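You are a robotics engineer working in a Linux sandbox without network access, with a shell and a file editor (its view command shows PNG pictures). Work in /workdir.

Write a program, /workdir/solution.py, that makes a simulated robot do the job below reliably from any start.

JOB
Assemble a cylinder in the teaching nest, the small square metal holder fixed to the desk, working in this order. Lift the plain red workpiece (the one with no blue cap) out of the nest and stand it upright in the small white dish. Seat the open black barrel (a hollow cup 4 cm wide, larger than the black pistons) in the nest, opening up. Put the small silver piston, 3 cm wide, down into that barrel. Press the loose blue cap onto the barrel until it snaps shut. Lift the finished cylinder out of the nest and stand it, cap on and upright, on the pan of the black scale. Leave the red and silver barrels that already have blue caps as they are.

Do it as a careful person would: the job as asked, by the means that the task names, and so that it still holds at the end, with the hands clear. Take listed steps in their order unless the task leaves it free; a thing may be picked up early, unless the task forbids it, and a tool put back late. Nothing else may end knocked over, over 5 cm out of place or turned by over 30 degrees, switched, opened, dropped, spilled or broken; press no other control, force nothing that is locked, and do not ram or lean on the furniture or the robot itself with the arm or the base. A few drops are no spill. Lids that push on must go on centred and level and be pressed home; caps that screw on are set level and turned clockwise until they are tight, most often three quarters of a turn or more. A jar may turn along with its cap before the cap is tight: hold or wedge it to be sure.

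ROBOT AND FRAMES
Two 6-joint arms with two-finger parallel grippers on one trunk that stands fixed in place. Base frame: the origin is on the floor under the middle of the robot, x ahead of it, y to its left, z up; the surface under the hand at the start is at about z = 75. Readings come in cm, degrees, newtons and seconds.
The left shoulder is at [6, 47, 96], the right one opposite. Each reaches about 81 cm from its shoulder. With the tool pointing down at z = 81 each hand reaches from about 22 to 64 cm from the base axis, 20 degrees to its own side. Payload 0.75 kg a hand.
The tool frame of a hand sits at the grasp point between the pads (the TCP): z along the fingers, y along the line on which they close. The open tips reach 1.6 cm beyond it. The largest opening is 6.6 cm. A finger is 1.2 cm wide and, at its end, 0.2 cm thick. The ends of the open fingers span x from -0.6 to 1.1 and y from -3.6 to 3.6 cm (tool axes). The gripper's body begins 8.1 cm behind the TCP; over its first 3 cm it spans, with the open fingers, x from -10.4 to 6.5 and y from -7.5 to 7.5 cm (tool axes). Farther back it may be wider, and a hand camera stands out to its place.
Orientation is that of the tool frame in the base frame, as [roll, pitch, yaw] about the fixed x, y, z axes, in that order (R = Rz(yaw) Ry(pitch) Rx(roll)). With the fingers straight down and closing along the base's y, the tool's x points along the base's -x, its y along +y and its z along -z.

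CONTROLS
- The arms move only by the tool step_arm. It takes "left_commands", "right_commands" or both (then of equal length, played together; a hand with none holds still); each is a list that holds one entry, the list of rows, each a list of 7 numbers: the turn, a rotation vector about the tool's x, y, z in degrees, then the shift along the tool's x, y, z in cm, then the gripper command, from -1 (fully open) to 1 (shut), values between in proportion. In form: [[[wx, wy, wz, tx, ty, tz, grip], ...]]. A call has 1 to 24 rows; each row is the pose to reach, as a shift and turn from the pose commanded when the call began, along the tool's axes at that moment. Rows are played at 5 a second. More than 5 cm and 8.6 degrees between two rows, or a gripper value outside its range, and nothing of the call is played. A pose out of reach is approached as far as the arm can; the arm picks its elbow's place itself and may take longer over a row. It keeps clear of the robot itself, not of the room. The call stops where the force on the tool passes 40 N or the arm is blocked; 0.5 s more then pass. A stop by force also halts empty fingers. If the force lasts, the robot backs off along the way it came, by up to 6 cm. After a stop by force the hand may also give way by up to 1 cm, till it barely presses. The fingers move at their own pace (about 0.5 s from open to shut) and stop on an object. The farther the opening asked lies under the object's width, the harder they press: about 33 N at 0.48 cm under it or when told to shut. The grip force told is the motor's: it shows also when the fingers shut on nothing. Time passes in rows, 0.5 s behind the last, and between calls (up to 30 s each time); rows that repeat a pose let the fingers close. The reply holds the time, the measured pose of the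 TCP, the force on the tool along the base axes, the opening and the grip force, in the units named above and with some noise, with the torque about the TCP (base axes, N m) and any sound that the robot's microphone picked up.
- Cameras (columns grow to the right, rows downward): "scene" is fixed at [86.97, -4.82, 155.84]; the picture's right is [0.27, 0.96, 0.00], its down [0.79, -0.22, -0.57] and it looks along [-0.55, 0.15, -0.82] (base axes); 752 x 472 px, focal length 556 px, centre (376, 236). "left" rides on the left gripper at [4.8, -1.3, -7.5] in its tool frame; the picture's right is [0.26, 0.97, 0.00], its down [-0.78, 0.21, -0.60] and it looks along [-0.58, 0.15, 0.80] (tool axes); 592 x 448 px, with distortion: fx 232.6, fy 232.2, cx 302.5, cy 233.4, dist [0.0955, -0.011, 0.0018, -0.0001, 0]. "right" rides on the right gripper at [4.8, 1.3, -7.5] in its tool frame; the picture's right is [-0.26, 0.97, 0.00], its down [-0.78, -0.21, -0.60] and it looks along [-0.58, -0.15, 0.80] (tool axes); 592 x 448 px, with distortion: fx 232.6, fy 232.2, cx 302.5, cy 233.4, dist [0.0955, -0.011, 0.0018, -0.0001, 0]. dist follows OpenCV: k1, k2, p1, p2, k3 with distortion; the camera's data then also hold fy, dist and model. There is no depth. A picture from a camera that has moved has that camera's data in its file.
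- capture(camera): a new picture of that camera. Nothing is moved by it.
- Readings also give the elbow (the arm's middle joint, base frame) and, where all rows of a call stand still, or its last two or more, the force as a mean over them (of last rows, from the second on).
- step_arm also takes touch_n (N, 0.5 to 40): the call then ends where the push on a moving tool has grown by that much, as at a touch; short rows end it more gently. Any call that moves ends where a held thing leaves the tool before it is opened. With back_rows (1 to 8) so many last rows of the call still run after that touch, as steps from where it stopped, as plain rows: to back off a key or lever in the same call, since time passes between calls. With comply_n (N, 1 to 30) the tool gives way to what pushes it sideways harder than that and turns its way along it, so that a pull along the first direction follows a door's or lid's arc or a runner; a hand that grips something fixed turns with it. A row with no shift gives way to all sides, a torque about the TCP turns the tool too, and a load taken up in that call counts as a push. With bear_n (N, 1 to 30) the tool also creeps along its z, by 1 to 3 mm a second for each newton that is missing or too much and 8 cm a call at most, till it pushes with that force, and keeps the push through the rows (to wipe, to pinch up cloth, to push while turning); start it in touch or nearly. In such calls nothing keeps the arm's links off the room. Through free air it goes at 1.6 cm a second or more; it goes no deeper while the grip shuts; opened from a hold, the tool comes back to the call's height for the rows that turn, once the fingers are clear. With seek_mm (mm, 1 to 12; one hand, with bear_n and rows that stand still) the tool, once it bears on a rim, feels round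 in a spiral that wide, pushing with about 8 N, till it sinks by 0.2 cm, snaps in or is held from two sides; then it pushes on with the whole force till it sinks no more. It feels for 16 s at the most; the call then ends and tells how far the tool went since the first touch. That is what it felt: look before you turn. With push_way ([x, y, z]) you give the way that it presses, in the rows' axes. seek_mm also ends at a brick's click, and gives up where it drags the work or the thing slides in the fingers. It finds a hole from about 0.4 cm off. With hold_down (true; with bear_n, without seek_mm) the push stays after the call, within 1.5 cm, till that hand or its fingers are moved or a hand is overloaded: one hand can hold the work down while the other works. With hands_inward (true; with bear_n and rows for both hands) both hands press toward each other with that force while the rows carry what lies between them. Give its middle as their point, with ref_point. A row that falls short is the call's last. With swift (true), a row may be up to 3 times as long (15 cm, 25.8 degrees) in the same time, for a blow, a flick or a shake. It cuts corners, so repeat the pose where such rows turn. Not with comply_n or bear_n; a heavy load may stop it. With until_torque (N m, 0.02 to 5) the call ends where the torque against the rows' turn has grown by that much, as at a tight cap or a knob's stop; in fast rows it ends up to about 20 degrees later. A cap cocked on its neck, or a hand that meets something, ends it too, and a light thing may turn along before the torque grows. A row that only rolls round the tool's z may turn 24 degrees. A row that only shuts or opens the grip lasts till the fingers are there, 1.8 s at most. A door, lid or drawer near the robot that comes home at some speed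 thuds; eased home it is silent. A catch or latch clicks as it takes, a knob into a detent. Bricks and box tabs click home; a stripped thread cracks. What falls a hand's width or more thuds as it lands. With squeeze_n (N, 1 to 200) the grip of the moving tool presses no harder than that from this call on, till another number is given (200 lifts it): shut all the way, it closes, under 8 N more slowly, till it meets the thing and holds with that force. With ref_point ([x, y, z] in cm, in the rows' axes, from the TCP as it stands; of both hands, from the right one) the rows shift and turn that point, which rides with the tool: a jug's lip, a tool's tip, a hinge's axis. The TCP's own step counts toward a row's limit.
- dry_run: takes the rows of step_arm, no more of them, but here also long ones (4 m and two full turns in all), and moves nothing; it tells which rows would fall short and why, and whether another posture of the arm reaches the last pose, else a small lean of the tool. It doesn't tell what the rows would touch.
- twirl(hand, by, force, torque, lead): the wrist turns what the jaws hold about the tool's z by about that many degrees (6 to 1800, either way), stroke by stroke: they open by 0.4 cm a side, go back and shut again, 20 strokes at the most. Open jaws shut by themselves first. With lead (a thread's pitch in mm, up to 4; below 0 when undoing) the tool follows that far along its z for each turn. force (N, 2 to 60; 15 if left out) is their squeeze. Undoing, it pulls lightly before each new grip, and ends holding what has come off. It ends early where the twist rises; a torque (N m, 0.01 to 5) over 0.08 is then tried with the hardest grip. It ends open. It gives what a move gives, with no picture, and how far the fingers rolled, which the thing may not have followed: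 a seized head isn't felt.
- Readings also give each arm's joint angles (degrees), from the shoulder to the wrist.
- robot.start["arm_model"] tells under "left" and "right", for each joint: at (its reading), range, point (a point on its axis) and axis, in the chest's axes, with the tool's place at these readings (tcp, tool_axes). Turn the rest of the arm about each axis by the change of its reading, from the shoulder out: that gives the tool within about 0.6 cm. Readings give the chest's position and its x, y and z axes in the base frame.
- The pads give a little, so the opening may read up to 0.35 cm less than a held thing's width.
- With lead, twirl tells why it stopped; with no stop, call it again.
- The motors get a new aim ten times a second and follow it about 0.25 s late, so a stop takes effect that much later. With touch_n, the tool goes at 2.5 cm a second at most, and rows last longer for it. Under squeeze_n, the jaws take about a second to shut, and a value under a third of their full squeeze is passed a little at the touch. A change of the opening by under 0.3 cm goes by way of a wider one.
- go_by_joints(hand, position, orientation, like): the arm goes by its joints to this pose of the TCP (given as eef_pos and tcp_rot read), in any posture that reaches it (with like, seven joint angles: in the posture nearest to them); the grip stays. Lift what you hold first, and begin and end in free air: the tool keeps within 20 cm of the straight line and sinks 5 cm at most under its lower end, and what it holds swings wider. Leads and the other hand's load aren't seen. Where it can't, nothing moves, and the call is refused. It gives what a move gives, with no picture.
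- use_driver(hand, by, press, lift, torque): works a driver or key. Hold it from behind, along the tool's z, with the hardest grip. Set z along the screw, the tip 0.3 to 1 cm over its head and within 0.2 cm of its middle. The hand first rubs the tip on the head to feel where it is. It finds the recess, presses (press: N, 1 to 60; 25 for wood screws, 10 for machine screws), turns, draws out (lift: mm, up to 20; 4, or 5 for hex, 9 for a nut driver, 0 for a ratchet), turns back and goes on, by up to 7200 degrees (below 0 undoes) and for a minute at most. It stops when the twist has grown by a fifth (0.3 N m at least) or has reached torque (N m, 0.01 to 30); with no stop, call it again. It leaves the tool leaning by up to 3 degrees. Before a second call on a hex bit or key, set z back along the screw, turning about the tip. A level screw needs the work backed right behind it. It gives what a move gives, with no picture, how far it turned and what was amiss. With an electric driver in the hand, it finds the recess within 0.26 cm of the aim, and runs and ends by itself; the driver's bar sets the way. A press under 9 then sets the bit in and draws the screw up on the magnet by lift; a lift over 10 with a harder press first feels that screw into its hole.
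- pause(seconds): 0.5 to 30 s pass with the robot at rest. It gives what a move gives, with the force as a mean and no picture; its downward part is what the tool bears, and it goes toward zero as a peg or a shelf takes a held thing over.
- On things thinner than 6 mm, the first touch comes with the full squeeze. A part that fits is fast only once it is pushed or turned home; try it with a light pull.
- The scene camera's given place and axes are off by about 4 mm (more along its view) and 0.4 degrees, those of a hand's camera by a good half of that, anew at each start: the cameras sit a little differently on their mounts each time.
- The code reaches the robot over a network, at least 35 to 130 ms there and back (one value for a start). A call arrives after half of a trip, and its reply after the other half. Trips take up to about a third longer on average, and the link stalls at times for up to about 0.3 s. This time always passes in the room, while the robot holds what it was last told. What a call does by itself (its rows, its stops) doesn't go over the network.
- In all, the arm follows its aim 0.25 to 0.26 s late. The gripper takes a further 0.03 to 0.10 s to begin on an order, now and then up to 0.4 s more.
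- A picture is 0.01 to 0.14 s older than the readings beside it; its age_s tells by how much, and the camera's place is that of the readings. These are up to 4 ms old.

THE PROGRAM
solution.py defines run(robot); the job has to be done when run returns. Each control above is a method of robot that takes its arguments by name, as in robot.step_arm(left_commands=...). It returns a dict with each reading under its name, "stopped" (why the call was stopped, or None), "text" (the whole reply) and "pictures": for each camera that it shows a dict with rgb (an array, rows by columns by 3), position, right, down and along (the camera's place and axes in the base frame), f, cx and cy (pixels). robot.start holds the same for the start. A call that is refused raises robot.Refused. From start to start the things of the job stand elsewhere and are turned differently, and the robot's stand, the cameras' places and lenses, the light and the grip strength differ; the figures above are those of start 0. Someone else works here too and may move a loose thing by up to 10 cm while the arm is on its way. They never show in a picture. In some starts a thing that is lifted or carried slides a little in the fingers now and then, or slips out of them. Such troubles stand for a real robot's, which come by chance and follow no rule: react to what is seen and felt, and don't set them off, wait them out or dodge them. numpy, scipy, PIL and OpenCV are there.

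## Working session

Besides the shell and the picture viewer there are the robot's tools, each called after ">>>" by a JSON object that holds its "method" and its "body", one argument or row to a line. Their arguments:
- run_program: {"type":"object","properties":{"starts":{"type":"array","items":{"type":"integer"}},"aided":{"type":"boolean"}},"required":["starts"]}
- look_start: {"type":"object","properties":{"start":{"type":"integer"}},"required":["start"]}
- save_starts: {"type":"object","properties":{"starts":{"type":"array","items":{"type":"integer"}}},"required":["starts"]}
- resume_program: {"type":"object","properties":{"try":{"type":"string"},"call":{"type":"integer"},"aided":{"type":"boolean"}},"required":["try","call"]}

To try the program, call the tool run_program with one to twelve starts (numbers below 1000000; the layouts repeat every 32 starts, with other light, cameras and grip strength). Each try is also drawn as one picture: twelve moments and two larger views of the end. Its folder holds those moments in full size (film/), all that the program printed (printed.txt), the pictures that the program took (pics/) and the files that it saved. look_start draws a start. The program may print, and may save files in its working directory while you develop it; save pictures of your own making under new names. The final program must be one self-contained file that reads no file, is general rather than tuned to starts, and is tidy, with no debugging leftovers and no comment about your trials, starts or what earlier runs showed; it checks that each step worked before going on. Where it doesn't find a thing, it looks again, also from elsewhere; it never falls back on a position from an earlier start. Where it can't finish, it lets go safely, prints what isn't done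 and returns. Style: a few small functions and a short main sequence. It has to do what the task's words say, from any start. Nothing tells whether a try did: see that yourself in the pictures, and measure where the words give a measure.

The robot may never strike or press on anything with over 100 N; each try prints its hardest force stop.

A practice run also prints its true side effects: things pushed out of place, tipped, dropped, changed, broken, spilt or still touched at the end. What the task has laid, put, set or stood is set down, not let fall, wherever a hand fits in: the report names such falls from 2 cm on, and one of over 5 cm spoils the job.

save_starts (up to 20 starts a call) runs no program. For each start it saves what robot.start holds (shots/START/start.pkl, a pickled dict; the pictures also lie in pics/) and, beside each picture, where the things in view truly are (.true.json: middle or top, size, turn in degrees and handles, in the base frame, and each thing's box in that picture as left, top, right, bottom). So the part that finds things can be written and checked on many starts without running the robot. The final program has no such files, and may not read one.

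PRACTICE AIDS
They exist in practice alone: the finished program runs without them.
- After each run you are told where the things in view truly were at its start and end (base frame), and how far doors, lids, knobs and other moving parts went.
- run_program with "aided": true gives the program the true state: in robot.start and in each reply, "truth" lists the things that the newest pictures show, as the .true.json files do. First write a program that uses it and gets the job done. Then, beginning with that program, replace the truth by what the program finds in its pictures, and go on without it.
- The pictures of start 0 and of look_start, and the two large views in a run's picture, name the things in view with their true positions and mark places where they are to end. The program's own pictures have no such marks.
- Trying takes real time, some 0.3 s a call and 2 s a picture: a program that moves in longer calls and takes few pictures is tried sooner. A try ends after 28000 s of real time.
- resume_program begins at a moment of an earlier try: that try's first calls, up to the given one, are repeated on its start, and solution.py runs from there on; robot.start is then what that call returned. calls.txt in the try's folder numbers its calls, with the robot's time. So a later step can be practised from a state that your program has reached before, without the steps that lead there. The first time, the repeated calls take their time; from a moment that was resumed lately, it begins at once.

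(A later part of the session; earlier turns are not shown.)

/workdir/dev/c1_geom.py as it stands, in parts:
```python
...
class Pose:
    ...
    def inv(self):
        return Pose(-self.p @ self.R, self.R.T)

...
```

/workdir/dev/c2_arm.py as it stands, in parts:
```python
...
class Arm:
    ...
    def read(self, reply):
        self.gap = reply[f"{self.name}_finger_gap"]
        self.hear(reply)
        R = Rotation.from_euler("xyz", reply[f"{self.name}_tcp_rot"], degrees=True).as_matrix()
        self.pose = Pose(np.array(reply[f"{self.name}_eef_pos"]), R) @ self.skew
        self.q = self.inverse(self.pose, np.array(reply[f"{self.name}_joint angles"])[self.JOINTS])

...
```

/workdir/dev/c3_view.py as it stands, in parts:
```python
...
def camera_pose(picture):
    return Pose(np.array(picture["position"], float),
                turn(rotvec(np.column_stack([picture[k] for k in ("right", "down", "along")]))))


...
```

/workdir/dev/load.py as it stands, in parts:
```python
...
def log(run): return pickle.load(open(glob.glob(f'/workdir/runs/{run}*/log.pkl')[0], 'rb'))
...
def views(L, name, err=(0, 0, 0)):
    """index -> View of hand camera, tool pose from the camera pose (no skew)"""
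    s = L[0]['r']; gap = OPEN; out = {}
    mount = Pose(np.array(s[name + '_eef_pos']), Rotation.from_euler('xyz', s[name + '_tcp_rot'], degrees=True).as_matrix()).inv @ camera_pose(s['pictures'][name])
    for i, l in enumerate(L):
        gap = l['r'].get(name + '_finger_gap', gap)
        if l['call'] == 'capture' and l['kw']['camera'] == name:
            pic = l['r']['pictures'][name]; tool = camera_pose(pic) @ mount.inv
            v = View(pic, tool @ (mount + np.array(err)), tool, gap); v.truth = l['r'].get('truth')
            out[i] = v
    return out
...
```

```bash
cd /workdir
cat tmp/n.sh; for s in 0 1 2 3; do echo "=== $s"; grep -E "DROP|stray|righting|lay |TROUBLE" runs/027_start$s/notes.txt | grep -vE "is not in the barrel|finished cylinder is not at|not in the fingers" | cut -c1-190 | head -44; done
```

```text
#!/bin/bash
# n.sh RUN_start a b : notes between calls
cat /workdir/runs/$1*/notes.txt | grep -v "steer\|sink\|\[\]$" | sed 's/  */ /g; s/\[ /[/g' | cut -c1-${4:-150} | awk -F'[][]' -v a=$2 -v b=$3 '$2>=a && $2<=b'
=== 0
[21] DROP red workpiece [42.65  7.53 84.5 ] 0.0
[32] TROUBLE the red workpiece is not at [38.5  9.9 75.4]
[38] stray red workpiece [42.    5.25 76.3 ] [43.47  6.04 76.33] 5.3 0.71
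[90] DROP black barrel [54.18 -3.88 84.5 ] 0.0
[101] TROUBLE the black barrel is not at [47.7  2.8 78.8]
[106] stray black barrel [53.5  -4.25 76.3 ] [54.44 -3.9  75.85] 0.85 0.68
[162] DROP silver piston [56.16  1.3  88.72] -35.95
[178] stray silver piston [55.5 -4.5 76.3] [56.91 -4.21 75.93] 126.21 0.62
[178] righting silver piston right 25.92 residual 106.26 spot [ 31.5 -13.5  77. ] [ 46.98  60.76  52.88 -34.87  42.37  66.71] [  35.31   31.71  134.26  125.07   47.54 -164.61]
[207] lay [-0.47 -0.57  0.16] 104.16 77.08
[210] TROUBLE the silver piston had toppled
[220] stray silver piston [ 30.75 -14.5   76.3 ] [ 30.73 -14.33  74.81] 0.8 0.63
[281] DROP loose blue cap [55.25 -4.48 87.01] -25.51
[298] stray loose blue cap [54.25 -2.25 76.3 ] [54.82 -2.26 75.21] 2.66 0.87
[307] TROUBLE the loose blue cap is not at [54.8 -1.6 74.7]
[317] stray loose blue cap [54.25 -2.25 76.3 ] [54.97 -2.13 75.32] 1.5 0.88
[317] righting loose blue cap right 27.22 residual 16.44 spot [ 31.5 -13.5  77. ] [ 37.92  57.57  60.97  30.33  30.68 -43.52] [ 43.38  26.68 113.6   36.16  34.59 -84.72]
[326] TROUBLE the loose blue cap is not at [54.8 -1.6 75.4]
[336] stray loose blue cap [54.25 -2.25 76.3 ] [54.93 -2.12 75.35] 1.58 0.86
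[336] righting loose blue cap right 26.92 residual 16.45 spot [ 32. -14.  77.] [ 38.01  57.45  61.18  30.09  30.45 -43.4 ] [ 42.31  26.71 113.54  36.1   35.02 -85.65]
[345] TROUBLE the loose blue cap is not at [54.7 -1.6 75.4]
[355] stray loose blue cap [54.25 -2.25 76.3 ] [54.97 -2.1  75.31] 1.34 0.86
[355] righting loose blue cap right 27.56 residual 16.2 spot [ 31.5 -13.5  77. ] [ 38.    57.59  60.96  30.06  30.53 -43.35] [ 43.38  26.68 113.6   36.16  34.59 -84.72]
[365] TROUBLE the loose blue cap is not at [54.7 -1.6 75.4]
[375] stray loose blue cap [54.25 -2.25 76.3 ] [54.94 -2.14 75.35] 1.65 0.87
[375] righting loose blue cap right 26.81 residual 16.53 spot [ 31.5 -13.5  77. ] [ 37.99  57.43  61.2   30.11  30.46 -43.43] [ 43.38  26.68 113.6   36.16  34.59 -84.72]
[384] TROUBLE the loose blue cap is not at [54.8 -1.6 75.5]
[394] stray loose blue cap [54.25 -2.25 76.3 ] [54.94 -2.13 75.35] 1.53 0.84
[394] righting loose blue cap right 26.9 residual 16.42 spot [ 32. -14.  77.] [ 37.98  57.47  61.14  30.16  30.51 -43.44] [ 42.31  26.71 113.54  36.1   35.02 -85.65]
[403] TROUBLE the loose blue cap is not at [54.8 -1.6 75.5]
[413] stray loose blue cap [54.25 -2.25 76.3 ] [54.96 -2.11 75.34] 1.51 0.87
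[413] righting loose blue cap right 23.11 residual 16.44 spot [ 32. -14.  77.] [ 36.1   61.94  50.69  29.39  44.51 121.11] [44.56 36.81 92.6  15.9  62.93 37.64]
[443] lay [ 0.09 -0.52 -0.37] 15.59 82.58
[446] TROUBLE the loose blue cap had toppled
[456] stray loose blue cap [ 31.25 -15.    76.3 ] [ 31.97 -15.    75.86] 3.59 0.85
[517] DROP finished cylinder [57.26 19.39 84.83] 0.0
[526] TROUBLE the finished cylinder is not in its place
[532] stray finished cylinder [55.5 20.  76.3] [57.46 19.85 78.59] 0.46 0.66
[563] TROUBLE the cap has not snapped shut
[569] stray finished cylinder [55.5  23.25 76.3 ] [57.67 23.01 78.66] 2.7 0.63
[592] TROUBLE the cap had to be pressed on again
=== 1
[20] DROP red workpiece [40.77  1.86 84.5 ] 0.0
[31] TROUBLE the red workpiece is not at [38.7  1.2 75.4]
[55] stray red workpiece [38.5 -0.5 76.3] [38.67  0.77 77.06] 88.97 0.74
[55] righting red workpiece right 3.18 residual 18.97 spot [ 34. -16.  77.] [ 62.44  43.95  82.33 -36.05  34.48  62.7 ] [ 64.03  43.02  89.29 -34.58  73.35 -39.56]
[78] lay [-0.27 -0.23  0.51] 21.86 78.53
[81] TROUBLE the red workpiece had toppled
[87] TROUBLE the red workpiece is not at [38.7  1.2 75.4]
[94] stray red workpiece [ 33.5 -16.5  76.3] [ 33.47 -16.34  76.15] 0.71 0.79
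[149] DROP black barrel [52.29 -9.8  85.1 ] 0.0
[160] TROUBLE the black barrel is not at [48.6 -6.9 78.8]
[167] stray black barrel [ 55.5  -11.25  76.3 ] [55.05 -9.95 76.25] 147.23 0.68
[167] righting black barrel right 26.79 residual 99.31 spot [ 33.5 -15.5  77. ] [35.65 60.39 45.47  4.1  63.9  28.08] [  67.48   31.85  133.73 -120.94   48.15  163.19]
[185] lay [-0.26 -0.41  0.58] 108.18 77.54
[188] TROUBLE the black barrel had toppled
[194] TROUBLE the black barrel is not at [48.6 -6.9 78.8]
[200] stray black barrel [ 33.   -18.25  76.3 ] [ 32.83 -17.47  76.83] 90.4 0.82
[200] righting black barrel right 3.24 residual 20.4 spot [30.  -9.5 77. ] [41.76 47.53 77.3  11.03 87.08 19.06] [  41.83   32.44  109.37   57.05   43.26 -122.93]
[213] TROUBLE the right arm was stopped: stopped in row 8 (right hand): the held thing left the tool; the commanded pose is now the measured one
[219] TROUBLE the black barrel is not at [48.6 -6.9 78.8]
[226] stray black barrel [ 32.5 -18.   76.3] [ 32.47 -17.44  76.83] 90.42 0.83
[226] righting black barrel right 3.24 residual 20.42 spot [30. -9. 77.] [  41.19   44.01   83.     13.69   82.04 -162.83] [ 40.63  35.34 105.38  54.9   49.01  58.27]
[233] TROUBLE the black barrel is not at [ 32.2 -18.3  77.3]
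[239] TROUBLE the black barrel is not at [48.6 -6.9 78.8]
[245] stray black barrel [ 32.5 -18.   76.3] [ 32.5  -17.45  76.81] 90.39 0.83
[245] righting black barrel right 3.23 residual 20.39 spot [30. -9. 77.] [  41.15   44.06   82.94   13.68   82.06 -162.83] [ 42.81  30.41 116.22  72.16  34.71  59.21]
[269] lay [-0.2  -0.57 -0.21] 26.75 78.51
[272] TROUBLE the black barrel had toppled
[278] TROUBLE the black barrel is not at [48.6 -6.9 78.8]
[285] stray black barrel [ 30.5  -10.25  76.3 ] [ 30.72 -10.34  76.15] 0.31 0.93
[336] DROP silver piston [56.04 -5.76 84.5 ] 0.0
[353] stray silver piston [ 63.5 -10.   76.3] [62.64 -8.69 76.14] 124.24 0.67
[353] TROUBLE the silver piston lies out of reach
[363] stray silver piston [ 63.5 -10.   76.3] [62.38 -8.72 76.03] 124.76 0.66
[363] TROUBLE the silver piston lies out of reach
[373] stray silver piston [ 63.5 -10.   76.3] [62.36 -8.73 76.11] 125.18 0.66
[373] TROUBLE the silver piston lies out of reach
[383] stray silver piston [ 63.5 -10.   76.3] [62.36 -8.71 76.13] 124.57 0.65
[383] TROUBLE the silver piston lies out of reach
[393] stray silver piston [ 63.5 -10.   76.3] [62.39 -8.69 76.08] 125.28 0.65
[393] TROUBLE the silver piston lies out of reach
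[404] stray silver piston [ 63.5 -10.   76.3] [62.35 -8.76 76.15] 125.49 0.65
[404] TROUBLE the silver piston lies out of reach
[414] stray silver piston [ 63.5 -10.   76.3] [62.46 -8.68 76.01] 125.24 0.67
[414] TROUBLE the silver piston lies out of reach
=== 2
[21] DROP red workpiece [31.46 10.21 84.5 ] 0.0
[32] TROUBLE the red workpiece is not at [27.9 11.  75.4]
[54] stray red workpiece [25.75 14.   76.3 ] [28.72 12.29 77.19] 89.97 0.66
[54] righting red workpiece left 3.51 residual 19.97 spot [30. -4. 77.] [  59.2    24.31  114.66   -8.6    31.2  -149.25] [  47.13   51.84   83.3    77.28   57.07 -126.62]
[59] TROUBLE the red workpiece is not at [28.7 12.3 77.2]
[67] TROUBLE the red workpiece is not in its place
[98] stray red workpiece [25.75 14.   76.3 ] [28.66 12.35 77.38] 90.49 0.65
[98] righting red workpiece left 3.57 residual 20.49 spot [30.  -5.5 77. ] [  59.17   23.9   114.88   -8.34   31.32 -149.94] [  48.31   53.43   79.7    76.69   56.7  -124.04]
[103] TROUBLE the red workpiece is not at [28.7 12.4 77.4]
[111] TROUBLE the red workpiece is not at [27.9 11.  75.4]
[142] stray red workpiece [25.75 14.   76.3 ] [28.65 12.34 77.36] 90.41 0.62
[142] righting red workpiece left 3.56 residual 20.41 spot [30.  -5.5 77. ] [  59.17   23.94  114.87   -8.31   31.28 -150.12] [  48.31   53.43   79.7    76.69   56.7  -124.04]
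[147] TROUBLE the red workpiece is not at [28.7 12.3 77.4]
[155] TROUBLE the red workpiece is not at [27.9 11.  75.4]
[186] stray red workpiece [25.75 14.   76.3 ] [28.76 12.24 77.13] 90.07 0.69
[186] righting red workpiece left 3.52 residual 20.07 spot [30. -4. 77.] [  59.17   24.46  114.53   -8.54   31.16 -149.45] [  57.95   41.46  108.43  143.09   32.38 -159.45]
[191] TROUBLE the red workpiece is not at [28.8 12.2 77.1]
[199] TROUBLE the red workpiece is not at [27.9 11.  75.4]
[230] stray red workpiece [25.75 14.   76.3 ] [28.72 12.28 77.16] 89.9 0.64
[230] righting red workpiece left 3.51 residual 19.9 spot [31.  -1.5 77. ] [  59.22   24.37  114.62   -8.66   31.19 -149.07] [  44.19   50.37   86.7    76.62   58.63 -129.37]
[235] TROUBLE the red workpiece is not at [28.7 12.3 77.2]
[243] TROUBLE the red workpiece is not in its place
[274] stray red workpiece [25.75 14.   76.3 ] [28.68 12.34 77.28] 90.24 0.64
[274] righting red workpiece left 3.54 residual 20.24 spot [31.  -8.5 77. ] [  59.14   24.06  114.84   -8.33   31.18 -150.17] [  53.42   50.14   87.23   97.68   38.89 -128.46]
[279] TROUBLE the red workpiece is not at [28.7 12.3 77.3]
[287] TROUBLE the red workpiece is not at [27.9 11.  75.4]
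[318] stray red workpiece [25.75 14.   76.3 ] [28.72 12.31 77.23] 90.1 0.65
[318] righting red workpiece left 3.53 residual 20.1 spot [30.  -3.5 77. ] [  59.12   24.21  114.74   -8.39   31.16 -149.98] [  46.73   51.34   84.45   77.44   57.2  -127.44]
[323] TROUBLE the red workpiece is not at [28.7 12.3 77.2]
[331] TROUBLE the red workpiece is not at [27.9 11.  75.4]
[362] stray red workpiece [25.75 14.   76.3 ] [28.8  12.2  77.01] 90.07 0.67
[362] righting red workpiece left 3.53 residual 20.07 spot [32. -3. 77.] [  59.18   24.72  114.39   -8.7    31.07 -148.92] [  48.04   45.75   97.65   99.78   43.21 -136.73]
[367] TROUBLE the red workpiece is not at [28.8 12.2 77. ]
[375] TROUBLE the red workpiece is not at [27.9 11.  75.4]
[406] stray red workpiece [25.75 14.   76.3 ] [28.67 12.34 77.33] 90.45 0.62
[406] righting red workpiece left 3.57 residual 20.45 spot [30.5 -2.5 77. ] [  59.11   23.98  114.89   -8.2    31.19 -150.57] [  45.47   50.84   85.62   77.06   57.91 -128.43]
[411] TROUBLE the red workpiece is not at [28.7 12.3 77.3]
[419] TROUBLE the red workpiece is not in its place
=== 3
[24] DROP red workpiece [41.84 -1.39 84.5 ] 0.0
[35] TROUBLE the red workpiece is not at [29.   2.4 75.4]
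[41] stray red workpiece [41.25 -2.5  76.3 ] [41.09 -2.29 76.26] 0.23 0.79
[54] TROUBLE the right arm was stopped: stopped in row 8 (right hand): the held thing left the tool; the commanded pose is now the measured one
[60] TROUBLE the red workpiece is not at [29.   2.4 75.4]
[66] stray red workpiece [41.5 -3.  76.3] [41.32 -2.96 76.26] 0.53 0.79
[71] TROUBLE the red workpiece is not at [41.2 -3.  75. ]
[76] TROUBLE the red workpiece is not at [29.   2.4 75.4]
[82] stray red workpiece [41.   6.  76.3] [40.56  5.71 76.28] 1.9 0.73
[130] DROP black barrel [ 54.47 -13.62  84.5 ] 0.0
[141] TROUBLE the black barrel is not at [48.3 -5.9 78.8]
[146] stray black barrel [ 53.75 -13.5   76.3 ] [ 53.52 -13.59  76.31] 0.39 0.77
[194] DROP silver piston [54.19 -5.07 84.5 ] 0.0
[210] stray silver piston [55.   -2.75 76.3 ] [54.2  -4.61 75.06] 1.94 0.53
[263] DROP loose blue cap [ 57.62 -12.36  84.8 ] 0.0
[279] stray loose blue cap [ 63.  -11.5  76.3] [ 62.72 -11.7   76.38] 168.65 0.7
[279] righting loose blue cap right 20.38 residual 87.49 spot [ 32.5 -16.5  77. ] [ 30.03  56.9   58.64  10.16  32.75 140.78] [ 74.25  35.48 127.05 -96.3   56.06 161.39]
[301] lay [-0.05  0.11  2.2 ] 104.15 78.49
[304] TROUBLE the loose blue cap had toppled
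[313] stray loose blue cap [ 36.  -14.5  76.3] [ 35.13 -15.68  75.59] 179.81 0.83
[313] righting loose blue cap right 11.38 residual 79.84 spot [ 32.5 -27.   77. ] [  26.     50.37   87.01   48.62   79.12 -139.82] [25.16 43.93 91.65 18.76 86.71 18.2 ]
[332] lay [0.47 0.32 2.58] 80.24 78.14
[335] TROUBLE the loose blue cap had toppled
[344] stray loose blue cap [ 32.25 -27.5   76.3 ] [ 32.89 -26.41  76.93] 91.16 0.85
[344] righting loose blue cap right 3.28 residual 16.19 spot [ 32. -14.  77.] [ 57.03  19.67 138.46 -80.67  32.42 -40.7 ] [ 68.55  28.42 120.45 -72.79  37.84 131.69]
[394] stray loose blue cap [ 32.25 -27.5   76.3 ] [ 32.85 -26.45  76.9 ] 90.94 0.88
[394] righting loose blue cap right 3.28 residual 15.97 spot [ 32. -14.  77.] [ 56.99  19.64 138.68 -81.27  32.27 -40.28] [ 68.55  28.42 120.45 -72.79  37.84 131.69]
[446] stray loose blue cap [ 32.25 -27.5   76.3 ] [ 32.81 -26.43  76.89] 90.87 0.88
[446] righting loose blue cap right 3.28 residual 15.89 spot [ 32. -14.  77.] [ 57.09  19.66 138.68 -81.16  32.32 -40.21] [ 68.55  28.42 120.45 -72.79  37.84 131.69]
[498] stray loose blue cap [ 32.25 -27.5   76.3 ] [ 32.81 -26.46  76.87] 90.83 0.86
[498] righting loose blue cap right 3.28 residual 15.86 spot [ 32. -14.  77.] [ 57.05  19.69 138.74 -81.38  32.28 -40.02] [ 68.55  28.42 120.45 -72.79  37.84 131.69]
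[550] stray loose blue cap [ 32.25 -27.5   76.3 ] [ 32.81 -26.46  76.88] 90.86 0.85
[550] righting loose blue cap right 3.28 residual 15.88 spot [ 32.5 -14.5  77. ] [ 57.07  19.66 138.73 -81.23  32.33 -40.1 ] [ 67.48  28.14 121.09 -73.95  37.21 131.99]
[602] stray loose blue cap [ 32.25 -27.5   76.3 ] [ 32.81 -26.45  76.9 ] 90.88 0.89
[602] righting loose blue cap right 3.28 residual 15.9 spot [ 32. -14.  77.] [ 57.08  19.63 138.72 -81.19  32.32 -40.18] [ 68.55  28.42 120.45 -72.79  37.84 131.69]
[654] stray loose blue cap [ 32.25 -27.5   76.3 ] [ 32.81 -26.48  76.89] 90.9 0.89
[654] righting loose blue cap right 3.28 residual 15.92 spot [ 32. -14.  77.] [ 57.06  19.66 138.7  -81.09  32.37 -40.15] [ 68.55  28.42 120.45 -72.79  37.84 131.69]
```

```bash
cd /workdir && for s in 4 5 6 7 8 9 10 11; do echo "=== $s"; grep -E "DROP|stray|righting|lay |TROUBLE" runs/027_start$s/notes.txt | grep -vE "is not in the barrel|finished cylinder is not at|not in the fingers|is out of reach|barrel is not at .4[789].* 78.8" | sed 's/  */ /g; s/\[ /[/g; s/spot.*//' | cut -c1-130 | head -21; done
```

```text
=== 4
[23] DROP red workpiece [43.6 19.04 84.5 ] -35.08
[34] TROUBLE the red workpiece is not at [40.5 24.4 75.4]
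[39] stray red workpiece [44.25 15. 76.3 ] [42.8 14.86 76.59] 0.72 0.83
[91] DROP black barrel [55.22 -7.15 84.5 ] 0.0
[107] stray black barrel [55.5 -9.25 76.3 ] [56.23 -6.33 75.71] 170.94 0.48
[115] stray black barrel [55.5 -9.25 76.3 ] [55.71 -6.73 76.21] 92.89 0.46
[119] stray black barrel [50.42 4.63 81. ] [50.49 0.81 80.14] 93.61 0.19
[123] stray black barrel [47.25 -0.25 76.3 ] [47.55 1.95 75.24] 88.96 0.34
[128] stray black barrel [52. 19. 76.3] [49.81 18.4 76.02] 93.69 0.4
[132] stray black barrel [49.25 28. 76.3 ] [52.05 30.06 77.21] 81.14 0.69
[132] righting black barrel left 3.15 residual 15.96 
[137] TROUBLE the black barrel is not at [52. 30.1 77.2]
[149] stray black barrel [55.5 -9.25 76.3 ] [55.84 -6.53 75.99] 99.84 0.46
[157] stray black barrel [55.5 -9.25 76.3 ] [55.72 -6.8 76.33] 87.57 0.45
[161] stray black barrel [50.42 4.86 81. ] [49.43 2.32 82.46] 89.96 0.22
[165] stray black barrel [47.25 0. 76.3 ] [47.3 1.8 75.54] 89.17 0.32
[170] stray black barrel [52.25 19.25 76.3 ] [50.84 20.06 75.83] 95.87 0.55
[170] righting black barrel left 4.38 residual 20.87 
[175] TROUBLE the black barrel is not at [50.8 20.1 75.8]
[187] stray black barrel [55.5 -9.25 76.3 ] [55.7 -6.67 76.22] 95.0 0.47
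[195] stray black barrel [55.5 -9.25 76.3 ] [55.77 -6.61 76.05] 99.14 0.46
=== 5
[23] DROP red workpiece [41.85 1.14 84.5 ] 0.0
[34] TROUBLE the red workpiece is not at [33.7 1.9 75.4]
[40] stray red workpiece [41. -1.5 76.3] [40.94 -1.57 76.17] 0.49 0.78
[89] DROP black barrel [53.47 -7.65 84.5 ] 0.0
[105] stray black barrel [53.75 -7.75 76.3 ] [53.57 -7.68 76.13] 0.3 0.77
[152] DROP silver piston [52.55 0.07 85.17] 0.0
[168] stray silver piston [56. -3.5 76.3] [55.98 -3.24 76.44] 122.7 0.64
[168] righting silver piston right 34.7 residual 113.77 
[190] lay [-0.37 -0.44 -0.64] 117.67 75.6
[193] TROUBLE the silver piston had toppled
[203] stray silver piston [34.75 -16.75 76.3 ] [33.68 -16.2 74.61] 2.26 0.63
[244] stray silver piston [34.75 -16.75 76.3 ] [33.59 -16.08 74.69] 2.54 0.63
[285] stray silver piston [34.75 -16.5 76.3 ] [33.5 -15.82 74.57] 2.29 0.63
[345] DROP loose blue cap [60.44 -11.78 84.5 ] 0.0
[361] stray loose blue cap [61. -13.5 76.3] [60.57 -13.37 76.27] 23.74 0.84
[361] righting loose blue cap right 4.42 residual 18.72 
[382] lay [-0.44 -0.4 -1.1 ] 20.96 84.84
[385] TROUBLE the loose blue cap had toppled
[394] stray loose blue cap [32.5 -14.75 76.3 ] [31.48 -14.44 75.84] 4.97 0.87
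[456] DROP finished cylinder [54.7 9.18 84.7 ] 0.0
[480] stray finished cylinder [54. 10. 76.3] [54.56 7.36 78.09] 90.63 0.41
=== 6
[24] DROP red workpiece [49.22 -6.26 84.5 ] 0.0
[35] TROUBLE the red workpiece is not at [45.7 -7.1 75.4]
[41] stray red workpiece [37.25 2. 76.3 ] [36.91 1.58 76.25] 176.52 0.68
[41] righting red workpiece right 10.5 residual 71.53 
[64] lay [-0.07 -0.11 0.66] 77.98 76.24
[67] TROUBLE the red workpiece had toppled
[73] TROUBLE the red workpiece is not at [45.7 -7.1 75.4]
[78] stray red workpiece [36.75 -27.25 76.3 ] [37.67 -24.87 76.6 ] 88.76 0.69
[78] righting red workpiece right 3.18 residual 18.76 
[98] lay [-0.37 -0.42 0.08] 19.05 81.64
[101] TROUBLE the red workpiece had toppled
[106] TROUBLE the red workpiece is not at [45.7 -7.1 75.4]
[111] stray red workpiece [32. -16.25 76.3 ] [32.37 -15.43 76.16] 1.05 0.78
[164] DROP black barrel [59.04 -14.28 84.5 ] 0.0
[175] TROUBLE the black barrel is not at [52.8 -7. 78.8]
[180] stray black barrel [59.5 -15.25 76.3 ] [59.4 -14.13 75.83] 0.48 0.7
[229] DROP silver piston [59.85 -5.75 84.5 ] 0.0
[245] stray silver piston [60.5 -4.75 76.3 ] [60.25 -3.85 77.08] 102.5 0.38
[288] stray silver piston [60.5 -4.75 76.3 ] [60.2 0.13 76.47] 101.83 0.38
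[331] stray silver piston [60.5 -4.75 76.3 ] [59.95 -4.73 77.65] 126.7 0.35
[376] stray silver piston [60.5 -4.75 76.3 ] [62.46 -1.21 75.75] 140.37 0.28
=== 7
[24] DROP red workpiece [42.03 3.11 84.5 ] 0.0
[35] TROUBLE the red workpiece is not at [31.5 8.5 75.4]
[42] stray red workpiece [42. 3.5 76.3] [41.99 3.53 76.02] 2.39 0.78
[89] DROP black barrel [51.83 -7.27 84.6 ] 0.0
[105] stray black barrel [53.5 -8.75 76.3 ] [53.53 -8.97 76.31] 0.63 0.72
[160] DROP silver piston [54.18 -1.08 84.56] 0.0
[176] stray silver piston [52.75 -0.25 76.3 ] [53.59 -2.14 78.34] 135.95 0.47
[182] TROUBLE the left arm was stopped: stopped in row 7 (left hand): the force on the tool passed its limit at 40 N (the readings
[196] stray silver piston [52.75 -0.25 76.3 ] [55.76 -0.77 76.32] 130.2 0.49
[202] TROUBLE the left arm was stopped: stopped in row 7 (left hand): the force on the tool passed its limit at 40 N (the readings
[216] stray silver piston [52.75 -0.25 76.3 ] [55.63 -1.29 76.75] 133.29 0.5
[216] righting silver piston right 16.63 residual 45.02 
[221] TROUBLE the silver piston is not at [55.6 -1.3 76.8]
[231] stray silver piston [52.75 -0.25 76.3 ] [55.55 -2.45 76.91] 137.99 0.44
[238] TROUBLE the left arm was stopped: stopped in row 7 (left hand): the force on the tool passed its limit at 40 N (the readings
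[252] stray silver piston [52.75 -0.25 76.3 ] [55.31 -2.33 77.4 ] 137.78 0.52
[252] righting silver piston right 21.96 residual 57.86 
[256] TROUBLE the silver piston is not at [55.3 -2.3 77.4]
[265] stray silver piston [52.75 -0.25 76.3 ] [55.28 -2.37 77.44] 137.9 0.48
[272] TROUBLE the left arm was stopped: stopped in row 7 (left hand): the force on the tool passed its limit at 40 N (the readings
[286] stray silver piston [52.75 -0.25 76.3 ] [53.79 -3.5 75.78] 84.87 0.45
=== 8
[21] DROP red workpiece [46.11 -1.23 84.67] 0.0
[32] TROUBLE the red workpiece is not at [39.8 8. 75.4]
[39] stray red workpiece [39. 2.5 76.3] [39.95 3.54 76.92] 88.85 0.75
[39] righting red workpiece right 3.18 residual 18.85 
[61] lay [-0.21 -0.43 -0.81] 16.41 77.0
[64] TROUBLE the red workpiece had toppled
[70] TROUBLE the red workpiece is not at [39.8 8. 75.4]
[75] stray red workpiece [30.25 -14.5 76.3 ] [30.27 -13.54 76.41] 0.85 0.81
[127] DROP black barrel [53.17 -10.21 84.6 ] -16.21
[143] stray black barrel [54. -8.75 76.3 ] [54.25 -7.95 76.56] 0.43 0.72
[150] TROUBLE the black barrel is not at [54.1 -7.8 75.2]
[160] stray black barrel [54. -8.75 76.3 ] [54.52 -8.13 76.59] 2.23 0.74
[160] righting black barrel right 11.86 residual 17.85 
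[167] TROUBLE the black barrel is not at [54.2 -7.8 76.5]
[177] stray black barrel [54. -8.75 76.3 ] [54.5 -8.09 76.56] 2.0 0.75
[177] righting black barrel right 12.28 residual 18.15 
[184] TROUBLE the black barrel is not at [54.1 -7.8 76.5]
[194] stray black barrel [54. -8.75 76.3 ] [54.51 -8.09 76.58] 2.3 0.74
[194] righting black barrel right 11.71 residual 17.8 
[201] TROUBLE the black barrel is not at [54.2 -7.8 76.4]
[211] stray black barrel [54. -8.75 76.3 ] [54.52 -8.09 76.59] 2.38 0.76
=== 9
[23] DROP red workpiece [37.14 4.26 84.5 ] 0.0
[35] TROUBLE the red workpiece is not at [30.8 6.3 75.4]
[42] stray red workpiece [37.75 4. 76.3 ] [36.65 3.73 76.46] 2.75 0.8
[89] DROP black barrel [56.37 -9.71 85.29] -30.74
[100] TROUBLE the black barrel is not at [43.7 -2. 78.8]
[106] stray black barrel [56.75 -10. 76.3 ] [56.6 -8.83 76.87] 9.45 0.81
[156] DROP silver piston [50.1 -1.6 84.5] 0.0
[171] stray silver piston [50.75 -0.25 76.3 ] [49.86 -1.11 74.93] 2.58 0.6
[176] TROUBLE the left arm was stopped: stopped in row 2 (left hand): the force on the tool passed its limit at 62 N (the readings
[187] stray silver piston [50.75 -0.25 76.3 ] [49.86 -1.1 74.95] 2.22 0.59
[193] TROUBLE the left arm was stopped: stopped in row 2 (left hand): the force on the tool passed its limit at 59 N (the readings
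[204] stray silver piston [50.75 -0.25 76.3 ] [49.89 -1.12 74.95] 2.65 0.6
[281] TROUBLE the right arm does not reach [45.6 2.2 83. ]
[281] TROUBLE the right arm does not reach [45.6 2.2 83.5]
[281] TROUBLE the right arm does not reach [45.6 2.2 83.5]
[281] TROUBLE the right arm does not reach [45.6 2.2 83.5]
[281] TROUBLE the right arm does not reach [45.6 2.2 83.5]
[281] TROUBLE the right arm does not reach [45.6 2.2 83.5]
[281] TROUBLE the right arm does not reach [45.6 2.2 83.5]
[281] TROUBLE the right arm does not reach [45.6 2.2 83.5]
[281] TROUBLE the right arm does not reach [45.6 2.2 83.5]
=== 10
[27] DROP red workpiece [38.73 11.97 84.5 ] 20.45
[38] TROUBLE the red workpiece is not in its place
[44] stray red workpiece [39.25 12.5 76.3 ] [39.65 14.16 76.28] 3.88 0.74
[90] DROP black barrel [53.47 -11.69 84.5 ] 0.0
[106] stray black barrel [53. -12.75 76.3 ] [53.52 -12. 76.12] 0.26 0.79
[123] TROUBLE the right arm was stopped: stopped in row 8 (right hand): the held thing left the tool; the commanded pose is now th
[134] stray black barrel [52.5 -13.25 76.3 ] [53.08 -12.18 76.14] 2.1 0.79
[184] DROP silver piston [55.24 -6.59 84.5 ] 0.0
[216] DROP loose blue cap [61.05 -17.34 84.5 ] 0.0
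[232] stray loose blue cap [60.75 -20.25 76.3 ] [61.21 -19.25 76.15] 21.56 0.85
[232] righting loose blue cap right 7.95 residual 17.92 
[253] lay [-0.55 -0.52 -0.94] 25.25 84.66
[256] TROUBLE the loose blue cap had toppled
[265] stray loose blue cap [29.75 -14. 76.3 ] [30.14 -13.5 75.87] 6.4 0.82
[306] TROUBLE the right arm was stopped: stopped in row 5 (right hand): the force on the tool passed its limit at 40 N (the readin
[317] stray loose blue cap [53.75 -11.5 76.3 ] [54.1 -10.93 75.74] 1.47 0.81
[355] stray loose blue cap [53.25 -11.75 76.3 ] [53.4 -11.53 75.65] 3.64 0.84
[403] stray loose blue cap [32.75 -6. 76.3 ] [29.49 -9.6 75.08] 5.91 0.05
[408] TROUBLE the loose blue cap is not at [48.5 -20. 75.2]
[416] stray loose blue cap [32.75 -6. 76.3 ] [29.24 -9.35 75.43] 1.23 0.04
[420] TROUBLE the loose blue cap is not at [48.8 -27.8 75.2]
=== 11
[23] DROP red workpiece [44.72 6.28 84.78] -33.07
[34] TROUBLE the red workpiece is not at [39. 12.4 75.4]
[41] stray red workpiece [41.75 5.25 76.3 ] [41.87 5.74 76.38] 0.7 0.79
[93] DROP black barrel [51.45 -5.38 84.94] 0.0
[109] stray black barrel [53.25 -21. 76.3 ] [53.69 -20.41 76.78] 89.69 0.76
[109] righting black barrel right 4.23 residual 19.69 
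[134] lay [-0.58 -0.61 -0.66] 22.75 77.87
[137] TROUBLE the black barrel had toppled
[147] stray black barrel [34.5 -18. 76.3] [34.63 -17.73 76.16] 0.37 0.92
[199] DROP silver piston [54.57 -0.95 87.99] -37.87
[216] stray silver piston [56. -0.25 76.3 ] [56.23 1.33 75.93] 120.5 0.46
[223] stray silver piston [21.5 -15.5 76.3] [18.3 -18.27 78.81] 89.9 0.27
[226] stray silver piston [27. 6.25 76.3 ] [24.24 4.04 80.83] 60.87 0.1
[228] stray silver piston [30. 25. 76.3] [26.82 28.23 78.05] 150.7 0.22
[234] stray silver piston [67.75 -32.5 76.3 ] [68.1 -29.49 77.25] 99.88 0.4
[238] stray silver piston [49.25 30.75 76.3 ] [52.18 26.83 76.76] 106.99 0.41
[245] stray silver piston [74.25 37.75 76.3 ] [76.33 33.58 75.2 ] 115.25 0.39
[247] stray silver piston [61.75 32.25 76.3 ] [60.1 29.63 79.63] 130.2 0.31
[249] stray silver piston [76.25 28.25 76.3 ] [80.63 31.56 77.69] 96.41 0.51
[249] TROUBLE the silver piston lies out of reach
[261] stray silver piston [56. -0.25 76.3 ] [56.14 1.29 75.99] 129.0 0.47
```

```bash
cd /workdir && cat tmp/h1.py; tmp/n.sh 027_start0 298 310; echo; tmp/n.sh 027_start1 200 234 | grep -v VIEW; echo; tmp/n.sh 027_start2 54 60; echo; tmp/n.sh 027_start3 41 71 | grep -v VIEW
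```

```text
exec(open('dev/load.py').read())
L=log(sys.argv[1]); ims=[]
for i in map(int,sys.argv[2:]):
    pic=list(L[i]['r']['pictures'].values())[0]
    ims.append(cv2.resize(pic['rgb'][:,:,::-1],(444,336),interpolation=cv2.INTER_AREA)); cv2.putText(ims[-1],str(i),(5,20),0,.7,(0,0,255),2)
sheet(ims,4)
[298] stray loose blue cap [54.25 -2.25 76.3 ] [54.82 -2.26 75.21] 2.66 0.87
[298] plan loose blue cap right [(30.6, 40, [38.0, 56.0, 65.0, 36.0, 26.0, -47.0]), (2.7, 29, [49.0, 52.0, 56.0, 4.0, 44.0, -2.0])]
[300] right measure loose blue cap [54.78 -1.62 74.7 ] [0.21 0.72] 0.69
[302] right follow loose blue cap [54.7 -1.68 74.75] [0.19 0.57] 0.78 skew [2.29 -1.29 -1.67]
[304] right follow loose blue cap [54.77 -1.6 74.75] [0.09 0.01] 0.57 skew [2.17 -1.87 -1.59]
[306] right follow loose blue cap [54.52 -1.89 75.09] [-0.71 -0.79] 0.14 skew [2.22 -1.93 -1.63]
[307] right measure loose blue cap [54.93 -1.81 75.01] [1.83 -1.03] 0.18
[307] TROUBLE the loose blue cap is not at [54.8 -1.6 74.7]
[310] right measure finished cylinder [48.45 3.01 78.8 ] [0. 0.] 0

[200] stray black barrel [33. -18.25 76.3 ] [32.83 -17.47 76.83] 90.4 0.82
[200] righting black barrel right 3.24 residual 20.4 spot [30. -9.5 77. ] [41.76 47.53 77.3 11.03 87.08 19.06] [41.83 32.44 109.37 57.05 43.26 -122.93
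[202] right measure black barrel [32.98 -17.64 76.99] [54.91 16.36] 0.8
[205] right follow black barrel [32.95 -17.58 77.08] [54.8 16.72] 0.76 skew [-2.05 -2.42 0.62]
[207] right follow black barrel [32.91 -17.56 77.14] [54.73 16.95] 0.68 skew [-2.05 -2.42 0.62]
[210] right follow black barrel [32.92 -17.55 77.12] [54.68 17.06] 0.71 skew [-2.05 -2.42 0.62]
[210] grasp [-0.43 -0.12 0.4 ]
[213] TROUBLE the right arm was stopped: stopped in row 8 (right hand): the held thing left the tool; the commanded pose is now the measured one
[217] right measure black barrel [48.55 -6.88 78.8 ] [0. 0.] 0
[219] right measure black barrel [48.55 -6.88 78.8 ] [0. 0.] 0
[219] TROUBLE the black barrel is not at [48.6 -6.9 78.8]
[222] plan black barrel right [(0.0, 4, [49.0, 24.0, 111.0, -3.0, 44.0, 3.0])]
[226] stray black barrel [32.5 -18. 76.3] [32.47 -17.44 76.83] 90.42 0.83
[226] righting black barrel right 3.24 residual 20.42 spot [30. -9. 77.] [41.19 44.01 83. 13.69 82.04 -162.83] [40.63 35.34 105.38 54.9 49.01 58.27]
[229] right measure black barrel [32.22 -18.26 77.26] [53.8 19.16] 0.74
[232] right follow black barrel [32.27 -18.27 77.38] [53.63 19.69] 0.22 skew [-2.05 -2.42 0.62]
[233] right measure black barrel [32.18 -17.97 76.99] [-53.59 -19.5 ] 0.83
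[233] TROUBLE the black barrel is not at [32.2 -18.3 77.3]
[202] right measure loose blue cap [65.17 -24.47 74.96] [0.58 -0.39] 0.82
[204] right follow loose blue cap [65.16 -24.39 74.93] [0.05 0.17] 0.82 skew [2.62 -1.39 -1.66]
[206] right follow loose blue cap [65.14 -24.37 74.98] [0.06 0.05] 0.83 skew [2.49 -1.49 -1.6 ]
[211] right follow loose blue cap [65.18 -24.4 74.94] [-0.36 0.03] 0.85 skew [2.47 -1.57 -1.59]
[211] grasp [0.07 -0. 0.12]
[215] right held [0.92 -0. 2.09] [-0.47 -0. -0.88] 0.93 3.84
[216] DROP loose blue cap [61.05 -17.34 84.5 ] 0.0
[223] TROUBLE the loose blue cap is not in the fingers
[225] right measure finished cylinder [48.43 -6.82 78.8 ] [0. 0.] 0
[227] right measure finished cylinder [48.43 -6.82 78.8 ] [0. 0.] 0
[227] TROUBLE the finished cylinder is not at [48.4 -6.8 78.8]
[229] plan loose blue cap right [(0.5, 22, [25.0, 49.0, 66.0, 4.0, 44.0, -2.0])]
[232] stray loose blue cap [60.75 -20.25 76.3 ] [61.21 -19.25 76.15] 21.56 0.85
[232] righting loose blue cap right 7.95 residual 17.92 spot [30.5 -13. 77. ] [25.47 57.55 52.02 3.38 56.57 88.97] [52.34 29.83 103.49 4.46 46.28 50.7
[207] TROUBLE the silver piston is not in the fingers
[209] right measure black barrel [48.35 -1.01 78.61] [0.65 -0.83] 0.7
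[209] inspect black barrel [0.07 -0.01 -0.2 ]
[210] piston light 0.14
[210] TROUBLE the piston is not in the barrel
[213] plan silver piston right [(3.1, 40, [47.0, 58.0, 56.0, -28.0, 33.0, 38.0])]
[216] stray silver piston [56. -0.25 76.3 ] [56.23 1.33 75.93] 120.5 0.46
[216] sight silver piston [(0.21, 0.21, [48.0, 20.5, 75.2]), (0.19, 0.19, [48.0, 17.0, 75.2]), (0.16, 0.16, [48.0, 18.5, 75.2])]
[220] plan silver piston right [(0.0, 4, [65.0, 18.0, 122.0, -4.0, 37.0, 4.0])]
[223] stray silver piston [21.5 -15.5 76.3] [18.3 -18.27 78.81] 89.9 0.27
[223] plan silver piston left [(0.0, 4, [62.0, 32.0, 95.0, 3.0, 49.0, -2.0])]
[226] stray silver piston [27. 6.25 76.3 ] [24.24 4.04 80.83] 60.87 0.1
[226] plan silver piston left [(0.0, 4, [41.0, 14.0, 128.0, 4.0, 34.0, -4.0])]
[228] stray silver piston [30. 25. 76.3] [26.82 28.23 78.05] 150.7 0.22
[228] sight silver piston [(0.2, 0.2, [48.0, 20.5, 75.2]), (0.2, 0.2, [48.0, 17.0, 75.2]), (0.16, 0.16, [48.0, 18.5, 75.2])]
[230] plan silver piston right [(0.9, 28, [14.0, 50.0, 65.0, -5.0, 37.0, 3.0])]
[234] stray silver piston [67.75 -32.5 76.3 ] [68.1 -29.49 77.25] 99.88 0.4
[234] TROUBLE the silver piston is out of reach
[234] plan silver piston left [(0.0, 4, [20.0, 33.0, 94.0, 3.0, 49.0, -2.0])]

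[54] left calibrate [0.2 -0.26 0.02] 0.89
[54] stray red workpiece [25.75 14. 76.3 ] [28.72 12.29 77.19] 89.97 0.66
[54] righting red workpiece left 3.51 residual 19.97 spot [30. -4. 77.] [59.2 24.31 114.66 -8.6 31.2 -149.25] [47.13 51.84 83.3 77.28 57.07 -126.62]
[57] left calibrate [0.2 -0.26 0.02] 0.89
[57] left measure red workpiece [28.47 12.14 77.57] [46.78 -33.07] 0.68
[59] left calibrate [0.2 -0.26 0.02] 0.88
[59] left measure red workpiece [28.94 12.32 77.62] [47.12 -32.55] 0.8
[59] TROUBLE the red workpiece is not at [28.7 12.3 77.2]

[41] stray red workpiece [41.25 -2.5 76.3 ] [41.09 -2.29 76.26] 0.23 0.79
[41] plan red workpiece right [(0.7, 10, [53.0, 50.0, 66.0, -5.0, 55.0, 34.0]), (0.1, 10, [65.0, 44.0, 76.0, 2.0, 49.0, -1.0])]
[43] right measure red workpiece [40.99 -2.28 75.03] [0.08 -0.09] 0.91
[45] right follow red workpiece [40.96 -2.28 75.01] [0.08 -0.24] 0.9 skew [1.19 0.27 -0.33]
[47] right follow red workpiece [40.99 -2.33 75.04] [0.04 0.34] 0.9 skew [1.44 0.28 -0.38]
[49] right follow red workpiece [41.01 -2.31 75.03] [-0.03 0.04] 0.86 skew [1.15 0.12 -0.33]
[51] grasp [0.01 0.01 -0.05]
[54] TROUBLE the right arm was stopped: stopped in row 8 (right hand): the held thing left the tool; the commanded pose is now the measured one
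[58] right measure red workpiece [29.04 2.42 75.4 ] [0. 0.] 0
[60] right measure red workpiece [29.04 2.42 75.4 ] [0. 0.] 0
[60] TROUBLE the red workpiece is not at [29. 2.4 75.4]
[62] sight white dish [(0.41, 0.41, [29.0, 2.4, 75.2])]
[63] plan red workpiece right [(0.1, 10, [51.0, 47.0, 68.0, 1.0, 55.0, -1.0])]
[66] stray red workpiece [41.5 -3. 76.3] [41.32 -2.96 76.26] 0.53 0.79
[66] plan red workpiece right [(0.5, 10, [53.0, 49.0, 68.0, -5.0, 54.0, 34.0]), (0.1, 10, [65.0, 44.0, 76.0, 2.0, 50.0, -1.0])]
[68] right measure red workpiece [41.2 -2.98 75.01] [-0.12 -0.23] 0.89
[70] right follow red workpiece [41.16 -3.09 75.26] [-0.35 0.02] 0.1 skew [1.28 0.33 -0.35]
[71] right measure red workpiece [41.18 -3.02 75.02] [0. -0.] 0
[71] TROUBLE the red workpiece is not at [41.2 -3. 75. ]
```

```bash
cd /workdir && sed -i 's#runs/$1\*/notes.txt#runs/$1/notes.txt#' tmp/n.sh && cat tmp/k2.py; grep -H "left the tool" runs/02[2-7]*/notes.txt | sed 's/TROUBLE the//; s/the commanded.*//; s/runs.//; s/.notes.txt//' | cut -c1-120; echo; grep -H "not in the fingers\|askew" runs/02[2-6]*/notes.txt | cut -c1-120
```

```text
import pickle,glob,sys,numpy as np
names=['red workpiece','black cylinder barrel','silver piston','blue barrel cap']
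for pat in sys.argv[1:]:
  for d in sorted(glob.glob(f'/workdir/runs/{pat}_*')):
    try: L=pickle.load(open(d+'/log.pkl','rb'))
    except Exception: continue
    for i,e in enumerate(L):
        s=e['r'].get('stopped')
        if s:
            h='left' if 'left_commands' in e['kw'] else 'right'
            st=L[i-1].get('state',{}).get('hands',[{},{}])[h=='right']
            print(d[-11:],i,h,st.get('part'),len(e['kw'].get(h+'_commands',[[]])[0]),s[:58],next(x['r'][h+'_eef_pos'] for x in L[i-1::-1] if h+'_eef_pos' in x['r']),'->',e['r'][h+'_eef_pos'],e['r'].get('heard'), e['r']['clock'])
            nm={'WORKPIECE':[0],'BARREL':[1],'PISTON':[2],'CAP':[3],'CYLINDER':[1,3]}.get(st.get('part'),[])
            for j in range(i,min(len(L),i+8)):
                ts=[(t['centre'],t['tilt']) for t in L[j]['r'].get('truth',[]) if t['name'] in [names[k] for k in nm] and 'centre' in t and t['centre'][2]!=77.8 and t['centre'][2]!=76.2 or t['name']in [names[k] for k in nm if k<3] and 'centre' in t]
                if L[j]['call']=='capture' and ts: print('      ',j,ts); break
022_start2:[22]  right arm was stopped: stopped in row 8 (right hand): the held thing left the tool; 
022_start2:[82]  right arm was stopped: stopped in row 8 (right hand): the held thing left the tool; 
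022_start2:[240]  right arm was stopped: stopped in row 20 (right hand): the held thing left the tool; 
023_start1:[188]  left arm was stopped: stopped in row 16 (left hand): the held thing left the tool; 
023_start2:[20]  right arm was stopped: stopped in row 13 (right hand): the held thing left the tool; 
023_start2:[48]  left arm was stopped: stopped in row 8 (left hand): the held thing left the tool; 
023_start8:[165]  left arm was stopped: stopped in row 8 (left hand): the held thing left the tool; 
025_start0:[134]  right arm was stopped: stopped in row 16 (right hand): the held thing left the tool; 
026_start3:[24]  right arm was stopped: stopped in row 8 (right hand): the held thing left the tool; 
026_start3:[75]  right arm was stopped: stopped in row 13 (right hand): the held thing left the tool; 
027_start1:[213]  right arm was stopped: stopped in row 8 (right hand): the held thing left the tool; 
027_start10:[123]  right arm was stopped: stopped in row 8 (right hand): the held thing left the tool; 
027_start3:[54]  right arm was stopped: stopped in row 8 (right hand): the held thing left the tool; 
```

```bash
cd /workdir && python3 tmp/k2.py 022 023 025 026 2>&1 | cut -c1-200
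```

```text
/022_start2 22 right WORKPIECE 8 stopped in row 8 (right hand): the held thing left the too [47.7, -6.68, 82.35] -> [47.88, -6.65, 85.47] None 34.5
       27 [([48.1, -6.6, 80.0], 0)]
/022_start2 82 right BARREL 8 stopped in row 8 (right hand): the held thing left the too [56.91, -23.93, 78.24] -> [56.91, -24.01, 81.09] None 138.0
       88 [([56.6, -23.8, 76.2], 0)]
/022_start2 240 right CAP 23 stopped in row 20 (right hand): the held thing left the to [64.92, -24.4, 80.68] -> [46.22, -7.82, 88.74] None 408.7
       245 [([42.8, -11.1, 75.5], 180)]
/023_start1 188 left CYLINDER 19 stopped in row 16 (left hand): the held thing left the too [48.3, -5.86, 84.36] -> [56.81, 10.92, 87.73] None 337.8
       191 [([57.1, 7.4, 78.0], 0), ([57.1, 7.4, 79.6], 0)]
/023_start2 20 right WORKPIECE 19 stopped in row 13 (right hand): the held thing left the to [47.72, -6.76, 85.07] -> [33.91, 8.54, 86.63] None 37.8
       23 [([42.0, 1.7, 76.2], 0)]
/023_start2 48 left WORKPIECE 8 stopped in row 8 (left hand): the held thing left the tool [41.94, 0.8, 78.4] -> [41.76, 0.72, 80.81] None 89.8
       54 [([41.8, 1.4, 76.2], 0)]
/023_start8 165 left CYLINDER 8 stopped in row 8 (left hand): the held thing left the tool [49.01, -4.99, 82.1] -> [49.07, -5.13, 85.42] None 275.4
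       169 [([46.3, -6.7, 80.0], 0), ([46.3, -6.7, 81.7], 0)]
/025_start0 134 right CAP 20 stopped in row 16 (right hand): the held thing left the to [65.21, -14.44, 80.76] -> [51.8, 0.15, 88.33] None 227.4
       137 [([54.8, -2.2, 76.1], 25)]
/026_start3 24 right CAP 22 stopped in row 8 (right hand): the held thing left the too [64.67, -24.18, 80.36] -> [62.19, -20.32, 84.09] None 36.3
       28 [([62.4, -22.8, 75.5], 0)]
/026_start3 75 right BARREL 17 stopped in row 13 (right hand): the held thing left the to [57.19, -24.82, 80.84] -> [49.52, -12.13, 86.18] None 126.0
       78 [([59.7, -19.8, 76.2], 180)]
```

```bash
cd /workdir && grep -H "piston light" runs/02[3-7]*/notes.txt | sed 's/runs.//; s/.notes.txt//; s/piston light//' | awk -F: '{a[$1]=a[$1] " " $2} END{for(k in a) print k a[k]}' | sort | cut -c1-170
cat > tmp/q1.py <<'EOF'
exec(open('dev/load.py').read())
import os
out=[]
for d in sorted(glob.glob('runs/02[357]_*')):
    ids=[int(l[1:l.index(']')]) for l in open(d+'/notes.txt') if 'piston light' in l]
    if not ids: continue
    L=pickle.load(open(d+'/log.pkl','rb'))
    for i in ids[:2]+ids[2:][-1:]:
        e=L[i]; name=e['kw']['camera']; pic=e['r']['pictures'][name]
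        st=L[i-1]['state']['hands'][name=='right']; s=L[0]['r']
        mount=Pose(np.array(s[name+'_eef_pos']),Rotation.from_euler('xyz',s[name+'_tcp_rot'],degrees=True).as_matrix()).inv@camera_pose(s['pictures'][name])
        st=L[i].get('state',L[i-1]['state'])['hands'][name=='right']
        tool=camera_pose(pic)@mount.inv@Pose(*st['skew']); eye=tool@Pose(*st['eye'])
        nest=L[i-1]['state']['nest']
        tr=[t['centre'] for x in L[i:i+12] for t in x['r'].get('truth',[]) if t['name']=='silver piston']
        out.append(dict(run=d[5:],i=i,pic=pic,eye=(eye.p,eye.R),tool=(tool.p,tool.R),gap=6.6,nest=nest,tr=tr[:1]))
pickle.dump(out,open('tmp/pis.pkl','wb')); print(len(out))
EOF
python3 tmp/q1.py
```

```text
023_start1 [115]  0.52
023_start10 [115]  0.51
023_start11 [105]  0.3
023_start12 [121]  0.56
023_start13 [110]  0.32
023_start14 [113]  0.4
023_start2 [173]  0.47
023_start4 [119]  0.3
023_start6 [148]  0.42
023_start7 [115]  0.14 [151]  0.43
023_start8 [106]  0.51
023_start9 [108]  0.54
025_start0 [113]  0.29
025_start1 [120]  0.68
025_start15 [109]  0.61
025_start16 [124]  0.61
025_start17 [117]  0.37
025_start18 [120]  0.51
025_start19 [118]  0.42
025_start2 [107]  0.66
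025_start3 [117]  0.65
025_start6 [109]  0.4
025_start7 [112]  0.46
025_start8 [116]  0.66
027_start0 [173]  0.13 [216]  0.12 [257]  0.34
027_start1 [346]  0.18 [356]  0.2 [366]  0.19 [376]  0.19 [386]  0.18 [396]  0.18 [407]  0.18 [417]  0.19 [427]  0.18 [438]  0.19
027_start10 [196]  0.23
027_start11 [210]  0.14 [255]  0.15 [308]  0.15 [359]  0.15 [416]  0.15 [471]  0.15 [524]  0.14 [618]  0.16 [652]  0.15 [707]  0.14
027_start3 [204]  0.17 [246]  0.21
027_start5 [162]  0.15 [198]  0.18 [240]  0.16 [281]  0.16 [326]  0.31
027_start6 [239]  0.12 [282]  0.13 [325]  0.13 [370]  0.14 [413]  0.13 [426]  0.13 [451]  0.14 [502]  0.14 [541]  0.13 [558]  0.14
027_start7 [170]  0.14 [190]  0.13 [210]  0.13 [225]  0.13 [246]  0.13 [259]  0.11 [280]  0.13 [301]  0.13 [330]  0.19 [348]  0.14
027_start9 [166]  0.19 [182]  0.2 [199]  0.19
49
```

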